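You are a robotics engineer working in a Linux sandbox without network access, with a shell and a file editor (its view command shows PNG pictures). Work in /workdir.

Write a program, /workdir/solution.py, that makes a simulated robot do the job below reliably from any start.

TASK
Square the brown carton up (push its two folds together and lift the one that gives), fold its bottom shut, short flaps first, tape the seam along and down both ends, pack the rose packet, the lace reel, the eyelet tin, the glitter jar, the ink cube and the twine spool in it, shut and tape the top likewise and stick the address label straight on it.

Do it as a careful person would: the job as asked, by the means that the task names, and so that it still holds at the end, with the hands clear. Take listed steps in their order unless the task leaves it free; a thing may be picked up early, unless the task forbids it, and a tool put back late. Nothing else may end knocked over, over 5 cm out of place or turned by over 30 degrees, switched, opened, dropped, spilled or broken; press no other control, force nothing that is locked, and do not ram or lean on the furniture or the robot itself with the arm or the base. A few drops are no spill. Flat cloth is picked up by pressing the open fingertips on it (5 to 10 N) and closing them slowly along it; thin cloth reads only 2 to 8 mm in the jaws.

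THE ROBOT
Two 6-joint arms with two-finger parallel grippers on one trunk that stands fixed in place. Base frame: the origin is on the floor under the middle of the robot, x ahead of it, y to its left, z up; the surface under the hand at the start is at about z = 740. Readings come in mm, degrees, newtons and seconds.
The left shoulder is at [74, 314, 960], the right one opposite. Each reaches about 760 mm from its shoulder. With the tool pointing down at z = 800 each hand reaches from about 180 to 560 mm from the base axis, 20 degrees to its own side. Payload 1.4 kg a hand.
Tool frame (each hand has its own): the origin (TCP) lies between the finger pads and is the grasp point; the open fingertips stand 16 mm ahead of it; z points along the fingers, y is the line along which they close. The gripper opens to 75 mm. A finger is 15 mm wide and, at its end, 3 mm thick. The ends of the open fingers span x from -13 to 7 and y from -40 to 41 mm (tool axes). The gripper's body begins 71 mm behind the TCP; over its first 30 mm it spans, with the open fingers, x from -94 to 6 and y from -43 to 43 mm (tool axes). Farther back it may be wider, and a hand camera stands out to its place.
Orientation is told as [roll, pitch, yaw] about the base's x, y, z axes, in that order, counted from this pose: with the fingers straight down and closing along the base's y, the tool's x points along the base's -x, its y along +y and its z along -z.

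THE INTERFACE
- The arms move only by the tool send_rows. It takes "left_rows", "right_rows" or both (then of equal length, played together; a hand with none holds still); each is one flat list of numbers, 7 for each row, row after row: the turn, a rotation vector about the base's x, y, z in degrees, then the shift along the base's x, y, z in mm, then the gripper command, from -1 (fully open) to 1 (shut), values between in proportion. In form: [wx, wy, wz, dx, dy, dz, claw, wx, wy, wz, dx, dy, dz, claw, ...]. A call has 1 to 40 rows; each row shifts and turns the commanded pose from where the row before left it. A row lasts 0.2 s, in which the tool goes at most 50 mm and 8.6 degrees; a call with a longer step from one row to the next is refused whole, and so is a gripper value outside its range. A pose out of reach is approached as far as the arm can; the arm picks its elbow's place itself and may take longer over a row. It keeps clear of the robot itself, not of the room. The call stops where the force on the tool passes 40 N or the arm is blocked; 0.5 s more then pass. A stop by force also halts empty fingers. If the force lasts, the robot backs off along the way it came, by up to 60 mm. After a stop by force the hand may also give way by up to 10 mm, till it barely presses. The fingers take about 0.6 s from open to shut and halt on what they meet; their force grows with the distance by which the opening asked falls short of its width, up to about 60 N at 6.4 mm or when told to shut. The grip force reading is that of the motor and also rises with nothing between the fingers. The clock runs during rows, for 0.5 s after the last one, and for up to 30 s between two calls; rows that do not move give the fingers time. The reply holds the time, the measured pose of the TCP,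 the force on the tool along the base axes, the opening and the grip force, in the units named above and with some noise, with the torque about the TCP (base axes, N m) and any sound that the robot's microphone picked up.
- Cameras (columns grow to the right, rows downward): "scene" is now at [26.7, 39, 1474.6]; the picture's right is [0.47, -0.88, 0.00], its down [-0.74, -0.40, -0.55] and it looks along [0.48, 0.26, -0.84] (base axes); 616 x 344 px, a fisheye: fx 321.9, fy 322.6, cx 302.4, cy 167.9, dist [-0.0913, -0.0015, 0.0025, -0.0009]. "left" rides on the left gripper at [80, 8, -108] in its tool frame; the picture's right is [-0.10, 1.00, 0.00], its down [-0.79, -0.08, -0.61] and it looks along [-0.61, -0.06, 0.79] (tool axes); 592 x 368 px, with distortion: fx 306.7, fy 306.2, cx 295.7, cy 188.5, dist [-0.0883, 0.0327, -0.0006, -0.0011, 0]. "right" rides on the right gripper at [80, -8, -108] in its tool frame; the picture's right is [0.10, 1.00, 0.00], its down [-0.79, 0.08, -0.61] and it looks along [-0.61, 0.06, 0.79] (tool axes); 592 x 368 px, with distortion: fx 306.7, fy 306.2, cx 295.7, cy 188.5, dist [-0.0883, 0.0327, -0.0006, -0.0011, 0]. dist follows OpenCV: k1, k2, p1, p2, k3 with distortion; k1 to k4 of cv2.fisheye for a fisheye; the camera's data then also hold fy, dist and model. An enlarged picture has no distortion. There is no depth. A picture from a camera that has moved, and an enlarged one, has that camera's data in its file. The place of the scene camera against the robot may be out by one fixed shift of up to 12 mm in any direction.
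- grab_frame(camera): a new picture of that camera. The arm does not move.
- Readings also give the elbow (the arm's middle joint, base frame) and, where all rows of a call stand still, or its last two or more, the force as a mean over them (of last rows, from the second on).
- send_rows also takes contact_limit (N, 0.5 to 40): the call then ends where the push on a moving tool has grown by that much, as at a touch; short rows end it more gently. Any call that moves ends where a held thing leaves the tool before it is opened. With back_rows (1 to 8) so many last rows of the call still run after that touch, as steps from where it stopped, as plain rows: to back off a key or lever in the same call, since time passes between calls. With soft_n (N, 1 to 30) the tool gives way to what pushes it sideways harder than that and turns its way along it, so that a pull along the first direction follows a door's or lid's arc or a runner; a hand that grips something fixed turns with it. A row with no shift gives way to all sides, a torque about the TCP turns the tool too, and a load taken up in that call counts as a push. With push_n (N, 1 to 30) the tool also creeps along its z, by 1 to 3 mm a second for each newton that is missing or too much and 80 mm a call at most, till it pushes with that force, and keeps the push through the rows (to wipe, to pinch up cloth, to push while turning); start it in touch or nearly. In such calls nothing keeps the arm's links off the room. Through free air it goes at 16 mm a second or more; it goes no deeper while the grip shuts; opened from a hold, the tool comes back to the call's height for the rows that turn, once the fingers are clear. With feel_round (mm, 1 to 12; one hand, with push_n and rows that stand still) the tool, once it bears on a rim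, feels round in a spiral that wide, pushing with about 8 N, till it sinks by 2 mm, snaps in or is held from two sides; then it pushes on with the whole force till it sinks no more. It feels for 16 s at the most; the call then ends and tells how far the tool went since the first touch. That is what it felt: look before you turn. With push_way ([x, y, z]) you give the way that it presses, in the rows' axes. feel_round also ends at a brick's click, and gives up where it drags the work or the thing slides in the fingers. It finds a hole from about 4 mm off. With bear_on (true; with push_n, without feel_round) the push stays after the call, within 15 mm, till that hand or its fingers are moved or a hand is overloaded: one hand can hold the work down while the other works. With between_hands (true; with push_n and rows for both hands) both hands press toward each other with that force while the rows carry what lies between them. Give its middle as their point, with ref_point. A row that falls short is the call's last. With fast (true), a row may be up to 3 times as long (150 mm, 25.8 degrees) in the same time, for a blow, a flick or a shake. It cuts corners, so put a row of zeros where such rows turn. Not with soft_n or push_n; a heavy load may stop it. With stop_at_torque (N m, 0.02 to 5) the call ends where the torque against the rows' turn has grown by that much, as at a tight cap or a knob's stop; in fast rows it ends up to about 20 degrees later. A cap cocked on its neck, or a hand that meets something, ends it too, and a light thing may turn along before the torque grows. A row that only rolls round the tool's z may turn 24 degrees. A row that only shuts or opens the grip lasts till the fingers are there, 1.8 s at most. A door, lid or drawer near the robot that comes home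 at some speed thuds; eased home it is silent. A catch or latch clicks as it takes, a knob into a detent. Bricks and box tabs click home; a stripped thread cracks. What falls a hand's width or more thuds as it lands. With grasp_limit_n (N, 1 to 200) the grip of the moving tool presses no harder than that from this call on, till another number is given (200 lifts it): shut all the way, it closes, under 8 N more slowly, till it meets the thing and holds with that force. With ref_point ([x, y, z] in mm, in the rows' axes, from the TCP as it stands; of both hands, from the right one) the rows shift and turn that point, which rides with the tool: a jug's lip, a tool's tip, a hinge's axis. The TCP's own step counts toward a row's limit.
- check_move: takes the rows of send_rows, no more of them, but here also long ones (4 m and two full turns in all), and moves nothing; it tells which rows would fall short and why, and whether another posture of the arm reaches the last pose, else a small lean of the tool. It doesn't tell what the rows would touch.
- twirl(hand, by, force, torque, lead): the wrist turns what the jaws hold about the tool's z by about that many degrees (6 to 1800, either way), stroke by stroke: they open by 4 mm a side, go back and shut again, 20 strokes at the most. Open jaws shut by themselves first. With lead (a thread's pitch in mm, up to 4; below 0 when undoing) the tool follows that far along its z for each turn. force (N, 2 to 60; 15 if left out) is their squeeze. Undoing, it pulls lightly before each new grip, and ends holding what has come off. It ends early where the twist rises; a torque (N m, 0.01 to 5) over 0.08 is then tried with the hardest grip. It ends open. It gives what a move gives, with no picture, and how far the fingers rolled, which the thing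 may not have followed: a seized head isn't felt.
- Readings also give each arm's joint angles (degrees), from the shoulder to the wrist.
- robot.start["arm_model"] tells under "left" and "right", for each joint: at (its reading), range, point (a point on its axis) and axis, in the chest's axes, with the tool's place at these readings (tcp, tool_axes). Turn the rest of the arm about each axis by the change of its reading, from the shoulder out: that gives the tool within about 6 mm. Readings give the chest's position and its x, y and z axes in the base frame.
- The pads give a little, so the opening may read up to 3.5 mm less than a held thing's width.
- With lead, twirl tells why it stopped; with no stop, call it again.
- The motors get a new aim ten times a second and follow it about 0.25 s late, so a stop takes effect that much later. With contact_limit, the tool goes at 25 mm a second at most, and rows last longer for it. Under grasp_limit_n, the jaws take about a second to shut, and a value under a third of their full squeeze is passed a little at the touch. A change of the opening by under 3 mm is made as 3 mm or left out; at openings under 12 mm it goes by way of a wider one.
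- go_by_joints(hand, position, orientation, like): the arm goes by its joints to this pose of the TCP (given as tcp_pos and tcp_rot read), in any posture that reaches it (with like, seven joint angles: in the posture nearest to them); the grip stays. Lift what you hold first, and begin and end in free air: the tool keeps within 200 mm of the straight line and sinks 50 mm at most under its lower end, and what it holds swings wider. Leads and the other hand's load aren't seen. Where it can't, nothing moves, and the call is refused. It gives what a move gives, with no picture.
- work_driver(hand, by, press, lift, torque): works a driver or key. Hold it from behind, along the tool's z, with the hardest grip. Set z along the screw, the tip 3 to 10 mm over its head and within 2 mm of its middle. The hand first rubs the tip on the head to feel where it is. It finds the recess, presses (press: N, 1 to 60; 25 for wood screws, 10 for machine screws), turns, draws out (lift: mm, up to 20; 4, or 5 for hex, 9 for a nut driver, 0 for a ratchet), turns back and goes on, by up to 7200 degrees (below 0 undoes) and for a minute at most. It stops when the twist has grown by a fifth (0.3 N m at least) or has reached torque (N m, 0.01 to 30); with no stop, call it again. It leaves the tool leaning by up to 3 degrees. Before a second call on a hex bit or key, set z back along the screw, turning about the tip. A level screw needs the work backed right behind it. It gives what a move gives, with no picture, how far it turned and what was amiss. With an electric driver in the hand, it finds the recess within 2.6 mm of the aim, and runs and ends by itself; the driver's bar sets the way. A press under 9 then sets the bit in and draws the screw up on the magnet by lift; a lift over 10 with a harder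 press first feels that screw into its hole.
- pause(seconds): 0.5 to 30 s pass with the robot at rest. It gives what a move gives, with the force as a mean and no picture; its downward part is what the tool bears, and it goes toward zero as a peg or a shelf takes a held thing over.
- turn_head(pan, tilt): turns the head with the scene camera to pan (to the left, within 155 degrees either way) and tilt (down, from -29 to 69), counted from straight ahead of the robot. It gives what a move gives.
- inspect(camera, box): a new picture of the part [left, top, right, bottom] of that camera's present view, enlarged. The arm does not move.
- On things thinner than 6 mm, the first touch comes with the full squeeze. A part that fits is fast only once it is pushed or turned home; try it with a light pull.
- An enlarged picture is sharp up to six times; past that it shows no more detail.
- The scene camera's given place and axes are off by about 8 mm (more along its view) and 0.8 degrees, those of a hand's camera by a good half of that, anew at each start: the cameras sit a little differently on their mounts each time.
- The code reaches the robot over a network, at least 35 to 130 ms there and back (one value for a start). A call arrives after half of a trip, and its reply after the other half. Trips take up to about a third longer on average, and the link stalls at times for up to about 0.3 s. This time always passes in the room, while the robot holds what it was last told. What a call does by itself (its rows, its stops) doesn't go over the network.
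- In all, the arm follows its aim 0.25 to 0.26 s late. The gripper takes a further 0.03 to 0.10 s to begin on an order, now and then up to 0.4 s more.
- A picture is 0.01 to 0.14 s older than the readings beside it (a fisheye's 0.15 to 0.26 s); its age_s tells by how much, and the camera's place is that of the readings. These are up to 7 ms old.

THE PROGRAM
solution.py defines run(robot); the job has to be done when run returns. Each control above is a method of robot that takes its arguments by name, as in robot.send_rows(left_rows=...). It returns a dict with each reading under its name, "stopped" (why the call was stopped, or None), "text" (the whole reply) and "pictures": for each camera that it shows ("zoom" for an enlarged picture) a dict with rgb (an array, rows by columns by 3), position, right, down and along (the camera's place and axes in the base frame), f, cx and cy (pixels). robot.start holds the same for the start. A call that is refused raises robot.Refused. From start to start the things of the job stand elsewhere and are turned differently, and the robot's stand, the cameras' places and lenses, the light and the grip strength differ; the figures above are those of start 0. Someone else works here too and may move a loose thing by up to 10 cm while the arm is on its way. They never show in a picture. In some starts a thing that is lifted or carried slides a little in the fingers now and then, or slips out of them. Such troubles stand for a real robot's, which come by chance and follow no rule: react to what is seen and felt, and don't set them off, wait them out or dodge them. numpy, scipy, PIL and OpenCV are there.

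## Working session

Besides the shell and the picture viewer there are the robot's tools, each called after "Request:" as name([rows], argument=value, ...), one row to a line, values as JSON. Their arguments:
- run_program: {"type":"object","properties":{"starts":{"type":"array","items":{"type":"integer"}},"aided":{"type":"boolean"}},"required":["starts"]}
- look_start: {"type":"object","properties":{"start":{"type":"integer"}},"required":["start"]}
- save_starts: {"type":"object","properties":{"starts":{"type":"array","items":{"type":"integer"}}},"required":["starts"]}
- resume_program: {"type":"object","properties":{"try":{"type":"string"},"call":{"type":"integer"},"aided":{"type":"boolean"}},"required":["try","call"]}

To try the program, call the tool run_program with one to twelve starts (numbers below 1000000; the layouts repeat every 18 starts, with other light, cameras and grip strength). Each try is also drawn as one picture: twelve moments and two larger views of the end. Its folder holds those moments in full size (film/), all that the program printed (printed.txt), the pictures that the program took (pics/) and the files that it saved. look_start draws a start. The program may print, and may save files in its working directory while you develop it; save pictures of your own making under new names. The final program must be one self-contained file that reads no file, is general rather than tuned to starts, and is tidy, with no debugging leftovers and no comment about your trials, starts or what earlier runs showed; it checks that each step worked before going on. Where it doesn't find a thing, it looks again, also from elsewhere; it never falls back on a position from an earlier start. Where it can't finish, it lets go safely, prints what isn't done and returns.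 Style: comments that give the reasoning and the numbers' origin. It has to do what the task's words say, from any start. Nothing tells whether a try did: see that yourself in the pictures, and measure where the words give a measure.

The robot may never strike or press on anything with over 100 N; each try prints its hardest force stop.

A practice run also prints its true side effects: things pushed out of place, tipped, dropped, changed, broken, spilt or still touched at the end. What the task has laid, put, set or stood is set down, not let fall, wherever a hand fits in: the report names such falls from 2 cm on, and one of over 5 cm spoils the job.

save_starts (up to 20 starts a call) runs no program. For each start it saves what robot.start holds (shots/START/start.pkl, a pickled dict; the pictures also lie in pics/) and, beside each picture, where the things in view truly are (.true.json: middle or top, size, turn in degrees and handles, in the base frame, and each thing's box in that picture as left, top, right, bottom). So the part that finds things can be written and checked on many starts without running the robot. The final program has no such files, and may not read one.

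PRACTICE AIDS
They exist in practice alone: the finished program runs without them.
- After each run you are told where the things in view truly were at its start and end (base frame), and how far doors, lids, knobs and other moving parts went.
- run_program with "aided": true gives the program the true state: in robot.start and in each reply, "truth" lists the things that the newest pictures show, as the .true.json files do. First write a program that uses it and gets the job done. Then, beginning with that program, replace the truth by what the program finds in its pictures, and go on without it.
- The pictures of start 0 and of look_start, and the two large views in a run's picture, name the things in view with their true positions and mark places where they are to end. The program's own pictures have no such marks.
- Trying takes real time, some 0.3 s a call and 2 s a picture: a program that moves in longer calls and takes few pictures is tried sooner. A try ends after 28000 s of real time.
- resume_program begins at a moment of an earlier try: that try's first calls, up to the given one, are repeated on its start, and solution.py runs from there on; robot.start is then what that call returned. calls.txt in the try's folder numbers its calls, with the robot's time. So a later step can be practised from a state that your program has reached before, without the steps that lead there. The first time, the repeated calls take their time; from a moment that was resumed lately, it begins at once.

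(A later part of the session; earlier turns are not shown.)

```bash
cd /workdir; cat src/03_rig.py src/04_view.py src/05_carton.py
```

```text
# ---------------------------------------------------------------------------------- moves

ROW_SHIFT, ROW_TURN = 45.0, 8.0       # just inside what one row of send_rows may do
CLUTTER = TABLE + 80                  # nothing that lies on the table is taller than this


def read_pose(reply, arm):
    turned = Rotation.from_euler("xyz", reply[arm.name + "_tcp_rot"], degrees=True)
    return vec(*reply[arm.name + "_tcp_pos"]), turned.as_matrix() * vec(-1, 1, -1)


class Rig:
    """Moves the two arms to aims in the true frame, and keeps track of what they were told."""

    def __init__(self, robot):
        self.robot = robot
        self.left, self.right = self.arms = Arm("left", 1), Arm("right", -1)
        self.obstacles = {}           # name: list of Blocks that travel keeps clear of
        self.terrain = None
        self.sounds = []
        self.read(robot.start)
        for arm in self.arms:
            self.forget_aim(arm)

    def read(self, reply):
        """Takes in a reply.  Joint angles come from the TCP's pose, which is read more finely."""
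        for arm in self.arms:
            point, axes = read_pose(reply, arm)
            arm.reading = arm.solve(point + TIP_AHEAD * axes[:, 2], axes, as_read=True)[0]
            arm.width = reply[arm.name + "_gripper_width"]
        self.sounds += [line for line in reply.get("text", "").splitlines() if "heard" in line]
        self.reply = reply
        return reply

    def forget_aim(self, arm, told=None):
        """After a stop the robot goes on from where the hand is, and so must we."""
        arm.told = told or read_pose(self.reply, arm)
        arm.aim, arm.trim = None, np.zeros(6)
        arm.aim = arm.pose

    def heard(self, word):
        return sum(line.count(word) for line in self.sounds)

    def send(self, commands, **options):
        """Plays joint commands, one a row, for one arm or both; False if the robot stopped."""
        poses = {}
        for arm, joints in commands.items():
            tips, axes = arm.chain(np.array(joints), as_read=True)[:2]
            poses[arm] = [arm.told] + list(zip(tips - TIP_AHEAD * axes[..., 2], axes))
        rows = {arm: [] for arm in commands}
        for i in range(len(joints)):
            steps = {arm: np.r_[turn_between(p[i][1], p[i + 1][1]), p[i + 1][0] - p[i][0]]
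                     for arm, p in poses.items()}
            parts = 1 + int(max(max(norm(s[:3]) / ROW_TURN, norm(s[3:]) / ROW_SHIFT)
                                for s in steps.values()))
            for arm, step in steps.items():
                rows[arm] += [np.r_[step / parts, 1 - 2 * arm.jaws / FULL_OPEN]] * parts
        for first in range(0, len(rows[arm]), 40):
            lists = {arm.name + "_rows": np.round(r[first:first + 40], 4).ravel().tolist()
                     for arm, r in rows.items()}
            reply = self.read(self.robot.send_rows(**lists, **options))
            if reply["stopped"] or "out of reach" in reply["text"]:
                for arm in commands:
                    self.forget_aim(arm)
                return False
        for arm in commands:
            arm.told = poses[arm][-1]
        return True

    def follow(self, paths, step=10, rest=0, may_stop=False, **options):
        """Takes hands in straight lines through lists of aims, in time with each other."""
        commands = {arm: [] for arm in paths}
        for i in range(max(map(len, paths.values()))):
            legs = {arm: (([arm.aim] + path)[min(i, len(path))], path[min(i, len(path) - 1)])
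                    for arm, path in paths.items()}
            count = 1 + int(max(max(norm(b.tip - a.tip), 3 * norm(turn_between(a.axes, b.axes)),
                                    2 * norm(b.force - a.force)) for a, b in legs.values()) / step)
            for arm, (start, end) in legs.items():
                for k in range(1, count + 1):
                    aim = start.toward(end, k / count)
                    joints, margin = arm.solve(aim.tip, aim.axes)
                    if margin < -1:
                        raise Trouble(f"the {arm.name} hand cannot reach {aim.tip.round()}")
                    commands[arm].append(np.clip(arm.command(joints, aim), LOWEST + 0.5, HIGHEST - 0.5))
        for arm, path in paths.items():
            arm.aim = path[-1]
            commands[arm] += commands[arm][-1:] * rest
        arrived = self.send(commands, **options)
        if not arrived and not may_stop:
            raise Trouble(f"a move was cut short ({self.reply['stopped'] or 'out of reach'})")
        return arrived

    def move(self, arm, *aims, **options):
        return self.follow({arm: list(aims)}, **options)

    def shift(self, arm, shift, **options):
        return self.move(arm, arm.aim.shifted(shift), **options)

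    def settle(self, *arms, within=0.7):
        """Joint friction leaves a free hand a few mm off its aim: nudge the joints until not."""
        for _ in range(4):
            off = [arm for arm in arms if norm(arm.lag) > within]
            if not off:
                return
            for arm in off:
                missing = arm.solve(arm.aim.tip, arm.aim.axes)[0] - arm.joints
                arm.trim = np.clip(arm.trim + 0.8 * missing, -3, 3)
            self.follow({arm: [arm.aim] for arm in off})

    def bear(self, arm, aim, force):
        """Presses on a surface that should lie at an aim; tells how far off it was met.

        The wrist is soft in one way only, so a hand that is told to go into a surface presses
        far harder than meant.  Hence it touches lightly first and takes that place for its aim.
        """
        self.move(arm, aim.shifted(2 * unit(force)).pushing(3 * unit(force)), step=3, rest=1)
        self.move(arm, Aim(arm.pose.tip, aim.axes).pushing(force), step=6, rest=1)
        return arm.aim.tip - aim.tip

    def lift_off(self, arm, shift):
        """Takes the force off a hand where it stands, so that it drags nothing along, and leaves."""
        here = Aim(arm.pose.tip, arm.aim.axes)
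        self.move(arm, here, here.shifted(6 * unit(shift)), step=4)
        self.move(arm, here.shifted(shift), step=25)

    def push_home(self, arm, most, within=2):
        """A hand that slides a load stays behind its aim: adds level force, up to `most`, till it is there."""
        for _ in range(5):
            if norm(arm.lag[:2]) < within or norm(arm.aim.force[:2]) > most:
                return
            missing = at_height(np.linalg.solve(arm.compliance()[:2, :2], -arm.lag[:2]), 0)
            self.move(arm, arm.aim.pushing(missing * min(1, 3 / norm(missing))), rest=1)

    def grip(self, arm, opening, force=200):
        """Sets the jaws and waits for them; returns the opening as read."""
        arm.jaws = opening
        self.move(arm, arm.aim, rest=5, grasp_limit_n=force)
        return arm.width

    def wait(self, seconds):
        self.read(self.robot.pause(seconds=seconds))

    def gap(self, arm, joints, width=None, floor=CLUTTER, ignore=()):
        """Room between an arm, in one posture or many, and everything that it must not touch."""
        centres, radii = arm.balls(joints, width)
        other = self.right if arm is self.left else self.left
        others, other_radii = other.balls(other.joints)
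        room = (norm(centres[..., None, :] - others) - other_radii).min(-1)
        room = np.minimum(room, centres[..., 2] - floor)
        if self.terrain:
            room = np.minimum(room, self.terrain.distance(centres))
        for name, blocks in self.obstacles.items():
            for block in blocks if name not in ignore else ():
                room = np.minimum(room, block.distance(centres))
        return np.minimum((room - radii).min(-1), arm.body_gap(joints))

    def route(self, arm, start, end, width):
        """The shortest of some paths in joint space, direct or by way of one or two postures."""
        def passable(a, b):
            # An end of the path may lie close to the work; the margin grows away from it.
            postures = np.linspace(a, b, 3 + int(norm((b - a) * weights) / 3))
            allowed = [room + norm((postures - e) * weights) / 3 - 1 for e, room in ends]
            return (self.gap(arm, postures, width) > np.minimum(np.minimum(*allowed), 12)).all()

        weights = vec(1, 1, 1, 0.5, 0.5, 0.3)
        ends = [(e, self.gap(arm, e, width)) for e in (start, end)]
        if passable(start, end):
            return [start, end]
        random = np.random.default_rng(0)
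        ways = start + random.random((900, 1)) * (end - start)
        ways += random.normal(size=(900, 6)) * random.uniform(3, 40, (900, 1))
        ways = np.clip(ways, LOWEST + 8, HIGHEST - 8)
        ways = ways[self.gap(arm, ways, width) > 15]
        detour = norm((ways - start) * weights) + norm((ways - end) * weights)
        outs, ins = [], []
        for way in ways[np.argsort(detour)][:200]:
            leaves, arrives = passable(start, way), passable(way, end)
            if leaves and arrives:
                return [start, way, end]
            outs += [way] * int(leaves)
            ins += [way] * int(arrives)
        for a in outs[:15]:
            for b in ins[:15]:
                if passable(a, b):
                    return [start, a, b, end]
        raise Trouble(f"the {arm.name} arm finds no free way")

    def travel(self, arm, aim, opening=None):
        """Swings an arm through free air to an aim, setting the jaws on the way."""
        end, margin = arm.solve(aim.tip, aim.axes)
        if margin < 0:
            raise Trouble(f"the {arm.name} hand cannot reach {aim.tip.round()}")
        start, before = arm.joints, arm.aim
        corners = self.route(arm, start, end, max(arm.width, opening or 0))
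        postures = []
        for a, b in zip(corners, corners[1:]):
            tips, axes = arm.chain(np.linspace(a, b, 9))[:2]
            swing = max(norm(turn_between(axes[i], axes[i + 1])) for i in range(8))
            count = 1 + int(8 * max(norm(np.diff(tips, axis=0)).max() / 38, swing / 7))
            postures += list(np.linspace(a, b, count + 1)[1:])
        arm.jaws = arm.jaws if opening is None else opening
        arm.aim, arm.trim = aim, np.zeros(6)
        commands = [np.clip(arm.command(joints, before.toward(aim, (i + 1) / len(postures))),
                            LOWEST + 0.5, HIGHEST - 0.5) for i, joints in enumerate(postures)]
        if not self.send({arm: commands + commands[-1:] * 2}):
            raise Trouble(f"the {arm.name} arm was stopped on its way")

    def park(self, *arms):
        for arm in arms or self.arms:
            if np.abs(arm.joints - PARKED).max() > 5:
                self.travel(arm, Aim(*arm.chain(PARKED)[:2]))


# ------------------------------------------------------------------------------- pictures

def sample(image, pixels):
    flat = np.clip(pixels.reshape(-1, 2), -9999, 9999).astype(np.float32)
    padded = np.resize(flat, (1 + len(flat) // 1000, 1000, 2))       # remap wants a small grid
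    values = cv2.remap(image, padded, None, cv2.INTER_LINEAR, borderMode=cv2.BORDER_REPLICATE)
    return values.reshape(-1, *image.shape[2:])[:len(flat)].reshape(pixels.shape[:-1] + image.shape[2:])


def hue(rgb):
    """Logarithms of red to green and of green to blue, which shade leaves alone, and of green."""
    logs = np.log(rgb.astype(np.float32) + 4)
    return np.concatenate([logs[..., :2] - logs[..., 1:], logs[..., 1:2]], -1)


def fit(residuals, values, spreads, scale, start=None, rounds=3):
    """Robust Gauss-Newton.  Values are drawn to `start` (or zero) as their spreads allow."""
    start = np.zeros(len(values)) if start is None else start
    for _ in range(rounds):
        r = residuals(values)
        slopes = np.array([(residuals(values + 1e-3 * nudge) - r) / 1e-3
                           for nudge in np.diag(spreads)]).T
        weights = 1 / (1 + (r / scale)**2)**2 / scale**2
        values = values - spreads * np.linalg.solve(
            slopes.T @ (slopes * weights[:, None]) + np.eye(len(values)),
            slopes.T @ (weights * r) + (values - start) / spreads)
    return values


class View:
    """A picture with its camera's lens and pose (axes: right, down, along)."""

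    def __init__(self, picture):
        self.rgb = np.asarray(picture["rgb"])
        self.position = vec(*picture["position"])
        u, _, v = np.linalg.svd(np.c_[picture["right"], picture["down"], picture["along"]])
        self.axes = u @ v
        self.focal = vec(picture["f"], picture.get("fy", picture["f"]))
        self.middle = vec(picture["cx"], picture["cy"])
        self.fisheye = picture.get("model") == "fisheye"
        self.bends = np.array(picture.get("dist", [0] * 5), float)
        self.size = vec(*self.rgb.shape[1::-1])

    def moved(self, rotation, shift):
        """The same picture after the camera's pose has been put through a rigid motion."""
        view = copy.copy(self)
        view.position, view.axes = rotation @ self.position + shift, rotation @ self.axes
        return view

    def nudged(self, values):
        """The same picture with the camera shifted, and turned where it stands."""
        view = copy.copy(self)
        view.position, view.axes = self.position + values[:3], spin(values[3:]) @ self.axes
        return view

    def pixels(self, points):
        local = (points - self.position) @ self.axes
        depth = np.maximum(local[..., 2], 0.4 * norm(local))   # keeps far-out points off the picture
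        x, y, k = local[..., 0] / depth, local[..., 1] / depth, self.bends
        r2 = x * x + y * y
        if self.fisheye:
            t = np.arctan(np.sqrt(r2))
            gain = t * np.polyval([k[3], k[2], k[1], k[0], 1], t * t) / (np.sqrt(r2) + 1e-12)
            x, y = x * gain, y * gain
        else:
            gain = np.polyval([k[4], k[1], k[0], 1], r2)
            x, y = (x * gain + 2 * k[2] * x * y + k[3] * (r2 + 2 * x * x),
                    y * gain + 2 * k[3] * x * y + k[2] * (r2 + 2 * y * y))
        return np.stack([x, y], -1) * self.focal + self.middle

    def rays(self, pixels):
        points = ((np.asarray(pixels, float) - self.middle) / self.focal).reshape(-1, 1, 2)
        if self.fisheye:
            points = cv2.fisheye.undistortPoints(points, np.eye(3), self.bends)
        elif self.bends.any():
            points = cv2.undistortPointsIter(points, np.eye(3), self.bends, None, None, (3, 20, 1e-7))
        return unit(np.c_[points.reshape(-1, 2), np.ones(len(points))] @ self.axes.T)

    def shows(self, points, border=5):
        pixels = self.pixels(points)
        ahead = unit(points - self.position) @ self.axes[:, 2] > 0.45
        return ahead & ((pixels > border) & (pixels < self.size - 1 - border)).all(-1)


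# ----------------------------------------------------------------------------- the carton

# Measured in pictures: inner length and width, the board, the walls' heights and the flaps.
LENGTH, WIDTH, BOARD = 240.0, 170.0, 3.5
LONG_WALL, SHORT_WALL, FLAP = 101.0, 94.0, 86.5
FLAP_SLIT = 3.0                       # each flap ends this far short of the corners


class Carton:
    """The carton as twelve plates.

    Lying, its place is the middle of the wall that it lies on, with u from the left fold to
    the right one and the bottom flaps at -v.  Standing, its place is its middle, u along it.
    `corner` is the angle between the walls at the left fold, `short` and `long` are how far
    the upper flaps are folded in; the lower ones are open or shut.
    """

    def __init__(self, place, lying=False, corner=90.0, shut_below=False, short=(0, 0), long=(0, 0)):
        self.place, self.lying, self.corner, self.shut_below = place, lying, corner, shut_below
        self.short, self.long = tuple(short), tuple(long)

    def but(self, **changes):
        other = copy.copy(self)
        vars(other).update(changes)
        return other

    def varied(self, values):
        """Changed in x, y, yaw, the corner, the two short flaps and the two long ones."""
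        return self.but(place=self.place.moved(values), corner=self.corner + values[3],
                        short=tuple(self.short + values[4:6]), long=tuple(self.long + values[6:8]))

    @property
    def middle(self):
        """Height of the middle of the standing carton's walls."""
        return TABLE + LONG_WALL / 2 + (BOARD / 2 if self.shut_below else FLAP)

    @property
    def rim(self):
        """Height of the hinges of the upper long flaps."""
        return self.middle + LONG_WALL / 2

    @property
    def top(self):
        return self.rim + BOARD / 2

    def plates(self):
        u, v = self.place.u, self.place.v
        if self.lying:
            tube, side = -v, u * cos(self.corner) + EZ * sin(self.corner)
            first = self.place(-LENGTH / 2, 0, TABLE + BOARD)
        else:
            tube, side = EZ, u * cos(self.corner) + v * sin(self.corner)
            first = self.place(0, 0, self.middle) - u * LENGTH / 2 - side * WIDTH / 2
        corners = first + np.cumsum([ZERO, u * LENGTH, side * WIDTH, -u * LENGTH], 0)
        plates = []
        for i, folded in enumerate((self.long[0], self.short[1], self.long[1], self.short[0])):
            edge = corners[(i + 1) % 4] - corners[i]
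            along, height = unit(edge), (LONG_WALL, SHORT_WALL)[i % 2]
            outward = np.cross(along, tube)
            centre = corners[i] + edge / 2 + outward * BOARD / 2
            plates.append(Block(centre, np.c_[along, tube, outward], (norm(edge) / 2, height / 2, BOARD / 2)))
            for end, angle in ((1, folded), (-1, 90 * self.shut_below)):
                way = end * tube * cos(angle) - outward * sin(angle)
                plates.append(Block(centre + end * tube * height / 2 + way * FLAP / 2,
                                    np.c_[along, way, np.cross(along, way)],
                                    (norm(edge) / 2 - FLAP_SLIT, FLAP / 2, BOARD / 2)))
        return plates


def on_plates(plates, rows):
    """Rows of plate number, point, tangent and normal, taken from the plates' frames to the base's."""
    numbers = rows[:, 0].astype(int)
    axes = np.array([plate.axes for plate in plates])[numbers]
    points, tangents, normals = np.einsum("nij,nkj->kni", axes, rows[:, 1:].reshape(-1, 3, 3))
    return points + np.array([plate.centre for plate in plates])[numbers], tangents, normals
```

```bash
cd /workdir; cat src/06_eyes.py src/08_setup.py
```

```text
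# -------------------------------------------------------------------------------- cameras

HEAD = dict(pan=-4, tilt=60)          # the fisheye then takes in the whole table
CARTON_TINT = vec(0.39, 0.17)         # of the board, less that of the table in the same picture
TIP_CORNERS = vec((5.7, -39.6, 0), (5.7, 39.6, 0))     # of the open fingers, on the camera's side


def flat_outline(eye=vec(0, 0, 5000)):
    """Points (u, v, z) round the flat carton as seen from `eye`, and their outward normals."""
    fold = WIDTH - LENGTH / 2                           # where the two upper walls meet
    far, long, short = LENGTH / 2 + WIDTH, LONG_WALL / 2 + FLAP, SHORT_WALL / 2 + FLAP
    low, high = TABLE + 2 * BOARD, TABLE + 13.5         # the layers gape by 2 degrees
    left, right = -LENGTH / 2 + FLAP_SLIT, far - FLAP_SLIT
    lines = [((-LENGTH / 2, -42, low), (-LENGTH / 2, 42, low), -EX), ((far, -45, high), (far, 45, high), EX)]
    for s in (-1, 1):
        lines += [((fold + 8, s * long, high), (right - 5, s * long, high), s * EY),
                  ((right, s * 58, high), (right, s * (long - 5), high), EX),
                  ((left, s * 55, low), (left, s * (short - 5), low), -EX),
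                  ((left, s * short, low), (fold - 8, s * short, high), s * EY)]
    points, normals = [], []
    for a, b, normal in lines:
        for point in np.linspace(a, b, int(norm(vec(*a) - b) / 8))[1:]:
            # On the left half the long flap below sticks out, unless the short one hides it.
            below = vec(point[0], normal[1] * long, TABLE + BOARD)
            spread = [(p - eye) @ normal / (eye[2] - p[2]) for p in (point, below)]
            points.append(below if normal[1] and point[0] < fold and spread[1] > spread[0] else point)
            normals.append(normal)
    return np.array(points), np.array(normals)


def outline_misses(view, place, edges):
    """Pixels by which the model's outline misses the edges that were found."""
    outline, found, across = edges
    return ((view.pixels(place.centre + outline @ place.axes.T) - found) * across).sum(1)


def across_edges(view, points, tangents, normals):
    """Where model edge points fall in a picture, and the outward direction there."""
    pixels = view.pixels(points)
    along = unit(view.pixels(points + tangents) - pixels + 1e-9)
    across = along[:, ::-1] * vec(-1, 1)
    outward = ((view.pixels(points + normals) - pixels) * across).sum(1)
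    return pixels, across * np.where(outward < 0, -1, 1)[:, None]


def profiles(image, pixels, across, steps):
    """The image along short lines across edges, each the mean of three such lines."""
    lines = pixels[:, None] + steps[:, None] * across[:, None]
    along = (across[:, ::-1] * vec(-1, 1))[:, None]
    return sum(sample(image, lines + k * along) for k in (-1.5, 0, 1.5)) / 3


def steepest(slopes, steps, reach):
    """Offset and height of the highest peak of each row, favouring those near the middle."""
    best = np.clip(np.argmax(slopes * np.exp(-(steps / reach)**2 / 2), 1), 1, len(steps) - 2)
    a, b, c = (slopes[np.arange(len(best)), best + k] for k in (-1, 0, 1))
    part = np.clip((a - c) / (2 * np.minimum(a - 2 * b + c, -1e-6)), -1, 1)
    return steps[best] + part * (steps[1] - steps[0]), b


class Cameras:
    """Takes pictures and puts them in their true places; finds those places to begin with."""

    def __init__(self, rig):
        self.rig = rig
        self.errors = {name: np.zeros(6) for name in ("scene", "left", "right")}   # shift, turn
        self.table_hues = {}
        self.latest = {}              # each camera's last whole picture, for aiming zooms

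    def take(self, arm=None, around=None):
        """A picture from the scene camera or a hand's, enlarged round some points if given."""
        name, robot = arm.name if arm else "scene", self.rig.robot
        if around is None or arm or name not in self.latest:
            self.latest[name] = self.register(robot.grab_frame(camera=name)["pictures"][name], arm)
        whole = self.corrected(self.latest[name])
        if around is None:
            return whole
        pixels = whole.pixels(np.array(around))
        low = np.clip(pixels.min(0), 0, whole.size - 30)
        high = np.clip(pixels.max(0), low + 29, whole.size - 1)
        box = [int(side) for side in (*low, *high)]
        return self.corrected(self.register(robot.inspect(camera=name, box=box)["pictures"]["zoom"], arm))

    def register(self, picture, arm):
        view = View(picture)
        view.camera, view.arm = arm.name if arm else "scene", arm
        view.as_read = view.position, view.axes
        if arm:
            view.reading, view.load = arm.reading, arm.load
            view.tool = arm.chain(arm.reading, as_read=True)[:2]
        return view

    def corrected(self, view):
        view, error = copy.copy(view), self.errors[view.camera]
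        position, axes = view.as_read
        if view.arm is None:
            view.position, view.axes = position + error[:3], spin(error[3:]) @ axes
        else:
            arm, (read_tip, read_axes) = view.arm, view.tool
            tip, tool = arm.chain(view.reading + arm.error(view.load))[:2]
            view.position = tip + tool @ (read_axes.T @ (position - read_tip) + error[:3])
            view.axes = tool @ spin(error[3:]) @ read_axes.T @ axes
        return view

    def learn_table(self, views, points):
        """The table is the greenest thing that many of these points on it show."""
        hues = np.concatenate([hue(sample(view.rgb, view.pixels(points[view.shows(points)]))) for view in views])
        self.table_hues[views[0].camera] = np.median(hues[hues[:, 0] < np.percentile(hues[:, 0], 25) + 0.06], 0)

    def hues(self, view, rgb):
        """Hues in which the table is zero, so that a camera's colour cast and gain drop out."""
        return hue(rgb) - self.table_hues[view.camera]

    def is_table(self, view, rgb):
        return norm(self.hues(view, rgb)[..., :2]) < 0.12

    def is_board(self, view, rgb):
        return norm(self.hues(view, rgb)[..., :2] - CARTON_TINT) < 0.2

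    def plan_view(self, view, xs, ys, z=TABLE):
        """The picture laid out on a level plane: rows follow xs, columns ys."""
        points = grid(xs, ys, [z])[:, :, 0]
        return sample(view.rgb, view.pixels(points)) * view.shows(points, 1)[..., None]

    def find_flat_carton(self):
        """Slides and turns a rectangle over the board-coloured part of the table."""
        view = self.take()
        xs, ys = np.arange(0, 900, 4.0), np.arange(-800, 700, 4.0)
        if "scene" not in self.table_hues:
            spots = grid(np.arange(300, 620, 10), np.arange(-500, 360, 10), [TABLE])
            self.learn_table([view], spots.reshape(-1, 3))
        board = self.is_board(view, self.plan_view(view, xs, ys, TABLE + 8))
        cells = grid(np.arange(-280, 281, 4), np.arange(-280, 281, 4))
        half = vec(LENGTH + WIDTH, LONG_WALL + 2 * FLAP) / 2
        best = (0, None)
        for yaw in range(-178, 0, 2):                   # the bottom flaps face the robot
            beyond = (np.abs(cells @ Place(ZERO, yaw).axes[:2, :2]) - half).max(-1)
            pattern = np.select([beyond < 0, beyond < 25], [1, -1]) / (beyond < 0).sum()
            scores = cv2.filter2D(board.astype(np.float32), -1, pattern.astype(np.float32),
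                                  borderType=cv2.BORDER_CONSTANT)
            i, j = np.unravel_index(scores.argmax(), scores.shape)
            if scores[i, j] > best[0]:
                best = scores[i, j], Place(vec(xs[i], ys[j], 0) - heading(yaw) * WIDTH / 2, yaw)
        if best[0] < 0.6:
            raise Trouble("no flat carton is to be seen")
        return best[1]

    def flat_edges(self, view, place, reach):
        """Outline points of the flat carton, the pixels where they show, and the normals there."""
        outline, normals = flat_outline((view.position - place.centre) @ place.axes)
        points, normals = place.centre + outline @ place.axes.T, normals @ place.axes.T
        pixels, across = across_edges(view, points, np.cross(normals, EZ), normals)
        steps = np.arange(-reach - 2, reach + 2.1, 0.5)
        colours = profiles(view.rgb.astype(np.float32), pixels, across, steps)
        brown = colours[..., 0] - np.exp(self.table_hues[view.camera][0]) * colours[..., 1]
        offsets, _ = steepest(-gaussian_filter1d(brown, 2, order=1), steps, reach)
        found = pixels + offsets[:, None] * across
        sides = profiles(view.rgb.astype(np.float32), found, across, vec(-4, 7))
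        good = (view.shows(points, 10) & (np.abs(offsets) < reach)
                & self.is_board(view, sides[:, 0]) & self.is_table(view, sides[:, 1]))
        return outline[good], found[good], across[good]

    def viewpoints(self, arm, place, count):
        """Postures, as unlike as can be, in which a hand's camera sees much of the flat carton."""
        lens = self.register(self.rig.robot.start["pictures"][arm.name], None)
        start_tip, start_axes = read_pose(self.rig.robot.start, arm)
        start_tip = start_tip + TIP_AHEAD * start_axes[:, 2]
        outline, normals = flat_outline()
        outline = place.centre + outline @ place.axes.T
        random = np.random.default_rng(1)
        postures = random.uniform((-20, -20, 40, -10, 35, -105), (85, 70, 150, 80, 145, 105), (20000, 6))
        tips, axes = arm.chain(postures)[:2]
        near = (axes[:, 2, 2] < -0.4) & (tips[:, 2] < 1020) & (tips[:, 0] > 220) & (tips[:, 2] > 840)
        postures, tips, axes = postures[near], tips[near], axes[near]
        usable = []
        for i in np.flatnonzero(self.rig.gap(arm, postures, FULL_OPEN) > 25):
            rotation = axes[i] @ start_axes.T
            view = lens.moved(rotation, tips[i] - rotation @ start_tip)
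            seen = (view.shows(outline, 25) & (view.pixels(outline)[:, 1] < 175)    # above the fingers
                    & (norm(outline - view.position) < 520))
            if min((seen & (np.abs(normals[:, k]) > 0.5)).sum() for k in (0, 1)) >= 16:
                usable.append(postures[i])
        if len(usable) < count:
            raise Trouble(f"the {arm.name} hand's camera gets no view of the carton")
        usable, weights = np.array(usable), vec(1, 1, 1, 1, 1, 0.6)
        chosen, tour = [usable.mean(0)], [arm.joints]
        while len(chosen) <= count:
            apart = norm((usable[:, None] - chosen) * weights).min(1)
            chosen.append(usable[apart.argmax()])
        chosen = chosen[1:]
        while chosen:
            tour.append(chosen.pop(int(np.argmin(norm((chosen - tour[-1]) * weights)))))
        return tour[1:]

    def trace_flat(self, view, place):
        """The flat carton's edges in a view whose pose is still some degrees out; None if lost."""
        outline, normals = flat_outline()
        points, normals = place.centre + outline @ place.axes.T, normals @ place.axes.T
        pixels, across = across_edges(view, points, np.cross(normals, EZ), normals)
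        board = np.pad(self.is_board(view, view.rgb), 1).astype(np.float32)
        table = np.pad(self.is_table(view, view.rgb), 1).astype(np.float32)
        shifts = grid(np.arange(-90, 91, 3), np.arange(-90, 91, 3)).reshape(-1, 1, 2)
        scores = (sample(board, pixels - 9 * across + shifts) * sample(table, pixels + 9 * across + shifts)).sum(1)
        right, down = np.degrees(shifts[np.argmax(scores - norm(shifts[:, 0]) / 30), 0] / view.focal)
        view = view.nudged(np.r_[ZERO, view.axes @ vec(down, -right, 0)])
        values = np.zeros(6)
        for reach in (28, 20, 12, 6, 3, 3):
            edges = self.flat_edges(view.nudged(values), place, reach)
            if len(edges[0]) < 15:
                return None
            values = fit(lambda v: outline_misses(view.nudged(v), place, edges), values,
                         vec(25, 25, 25, 5, 5, 5), reach / 3, rounds=2)
        return edges if np.median(np.abs(outline_misses(view.nudged(values), place, edges))) < 0.5 else None

    def fingertip_pixels(self, views):
        """The open fingers' topmost points; only the fingers are dark in most of a hand's views."""
        grey = np.percentile([view.rgb.mean(2) for view in views], 75, axis=0).astype(np.float32)
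        found = []
        for expected in self.tip_pixels(views[0]):
            window = expected + grid(*[np.arange(-25, 25, 0.125)] * 2)[..., ::-1]
            patch = sample(grey, window)
            dark = patch < (np.percentile(patch, 5) + np.median(patch[:80])) / 2
            parts = cv2.connectedComponents(dark.astype(np.uint8))[1]
            finger = window[parts == np.bincount(parts[-1], dark[-1]).argmax()]
            top = finger[:, 1].min()
            found.append((finger[finger[:, 1] < top + 1, 0].mean(), top))
        return np.array(found)

    def tip_pixels(self, view):
        tip, tool = view.arm.chain(view.reading + view.arm.error(view.load))[:2]
        return self.corrected(view).pixels(tip + TIP_CORNERS @ tool.T)

    def calibrate(self, views, place):
        """Fits the flat carton's place and all errors of arms and cameras to its outline.

        The carton's known size and the table's height fix the scale and the level, and the
        two shoulders fix the rest.  Spreads are the errors that the robot's description gives.
        """
        def apply(values):
            self.errors["scene"] = values[3:9]
            lean, chest = spin(vec(*values[9:11], 0)), vec(0, 0, 960)
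            for arm, own in zip(self.rig.arms, values[12:].reshape(2, 3, 6)):
                arm.trunk = lean, chest - lean @ chest + values[11] * EZ
                arm.offsets, self.errors[arm.name], arm.sag = own[0], own[1], SAG + own[2]
            return place.moved(values)

        def misses(values):
            at = apply(values)
            return np.concatenate([outline_misses(self.corrected(view), at, edges) for view, edges in traced]
                                  + [(self.tip_pixels(view) - found).ravel() for view, found in tips] * 12)

        traced = [(view, self.trace_flat(self.corrected(view), place)) for view in views]
        traced = [(view, edges) for view, edges in traced if edges]
        for camera, least in (("scene", 1), ("left", 6), ("right", 6)):
            if sum(view.camera == camera for view, _ in traced) < least:
                raise Trouble(f"the {camera} camera does not make out the flat carton")
        by_hand = [[view for view in views if view.arm is arm] for arm in self.rig.arms]
        tips = [(own[0], self.fingertip_pixels(own)) for own in by_hand]
        per_arm = [2] * 6 + [2] * 3 + [0.3] * 3 + [0.001, 0.02, 0.02, 0.06, 0.1, 0.001]
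        spreads = vec(30, 30, 6, 9, 9, 9, 0.8, 0.8, 0.8, 0.5, 1, 4, *per_arm, *per_arm)
        values = np.zeros(len(spreads))
        for scale in (20, 5, 2, 1.5):
            values = fit(misses, values, spreads, scale, rounds=2)
        if np.median(np.abs(misses(values))) > 0.7:
            raise Trouble("the cameras' pictures of the flat carton do not agree")
        return apply(values)


# ---------------------------------------------------------------------------- getting ready

class Setup:
    """What the robot knows of the table, and how it comes to know it."""

    def __init__(self, robot):
        self.rig = Rig(robot)
        self.eyes = Eyes(self.rig)
        self.left, self.right = self.rig.arms
        *self.items, self.gun, self.label = things_of_the_job()
        self.carton = None

    def note(self, thing, place):
        """Remembers where a thing lies, or with None that it has left the table."""
        thing.place = place
        self.rig.obstacles[thing.name] = thing.blocks() if place else []

    def note_carton(self, carton):
        self.carton = carton
        self.rig.obstacles["carton"] = carton.plates()

    def calibrate(self):
        """Both hands look at the flat carton from many postures; that shows their errors."""
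        rig, eyes = self.rig, self.eyes
        rig.park()
        rig.read(rig.robot.turn_head(**HEAD))
        eyes.latest.clear()
        rig.obstacles["back"] = [Block(vec(900, 0, 900), np.eye(3), (340, 900, 300))]
        place = eyes.find_flat_carton()
        halves = [[place(u + a, b, TABLE) for a in (-135, 135) for b in (-165, 165)] for u in (-15, 185)]
        views = [eyes.take(around=half) for half in halves]
        outline, normals = flat_outline()
        beside = place.centre + ((outline + 25 * normals) * (1, 1, 0) + TABLE * EZ) @ place.axes.T
        for arm in rig.arms:
            for joints in eyes.viewpoints(arm, place, 15):
                try:
                    rig.travel(arm, Aim(*arm.chain(joints)[:2]), FULL_OPEN)
                except Trouble:
                    continue                                    # one view less does no harm
                views.append(eyes.take(arm))
            rig.park(arm)
            eyes.learn_table([view for view in views if view.arm is arm], beside)
        if place.off(eyes.find_flat_carton())[0] > 8:
            raise Trouble("the carton was moved while the cameras looked at it")
        self.views = views
        self.note_carton(Carton(eyes.calibrate(views, place), lying=True, corner=2))
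        for arm in rig.arms:
            rig.forget_aim(arm, told=arm.told)

    def survey(self):
        """Finds everything on the table."""
        rig, eyes = self.rig, self.eyes
        rig.park()
        view = self.view = eyes.survey()
        known = self.carton.plates()
        searches = [(self.gun, vec(390, -500, 0), (220, 260), (-45, 55)), (self.label, vec(650, -280, 0), (190, 240), None)]
        for thing, centre, reach, yaws in searches + [(item, vec(470, 70, 0), (290, 420), None) for item in self.items]:
            self.note(thing, eyes.find(view, thing, centre, reach, yaws, taken=known))
            if thing.place is None:
                raise Trouble(f"the {thing.name} is not to be seen")
            if thing is not self.label:
                known += thing.blocks()
        rig.terrain = Terrain(eyes, view, known)
        # The instruction card leans back from about 70 mm behind the label's middle.
        rig.obstacles["back"] = [Block(vec(self.label.place.centre[0] + 255, 0, 880), np.eye(3), (200, 900, 140))]
```

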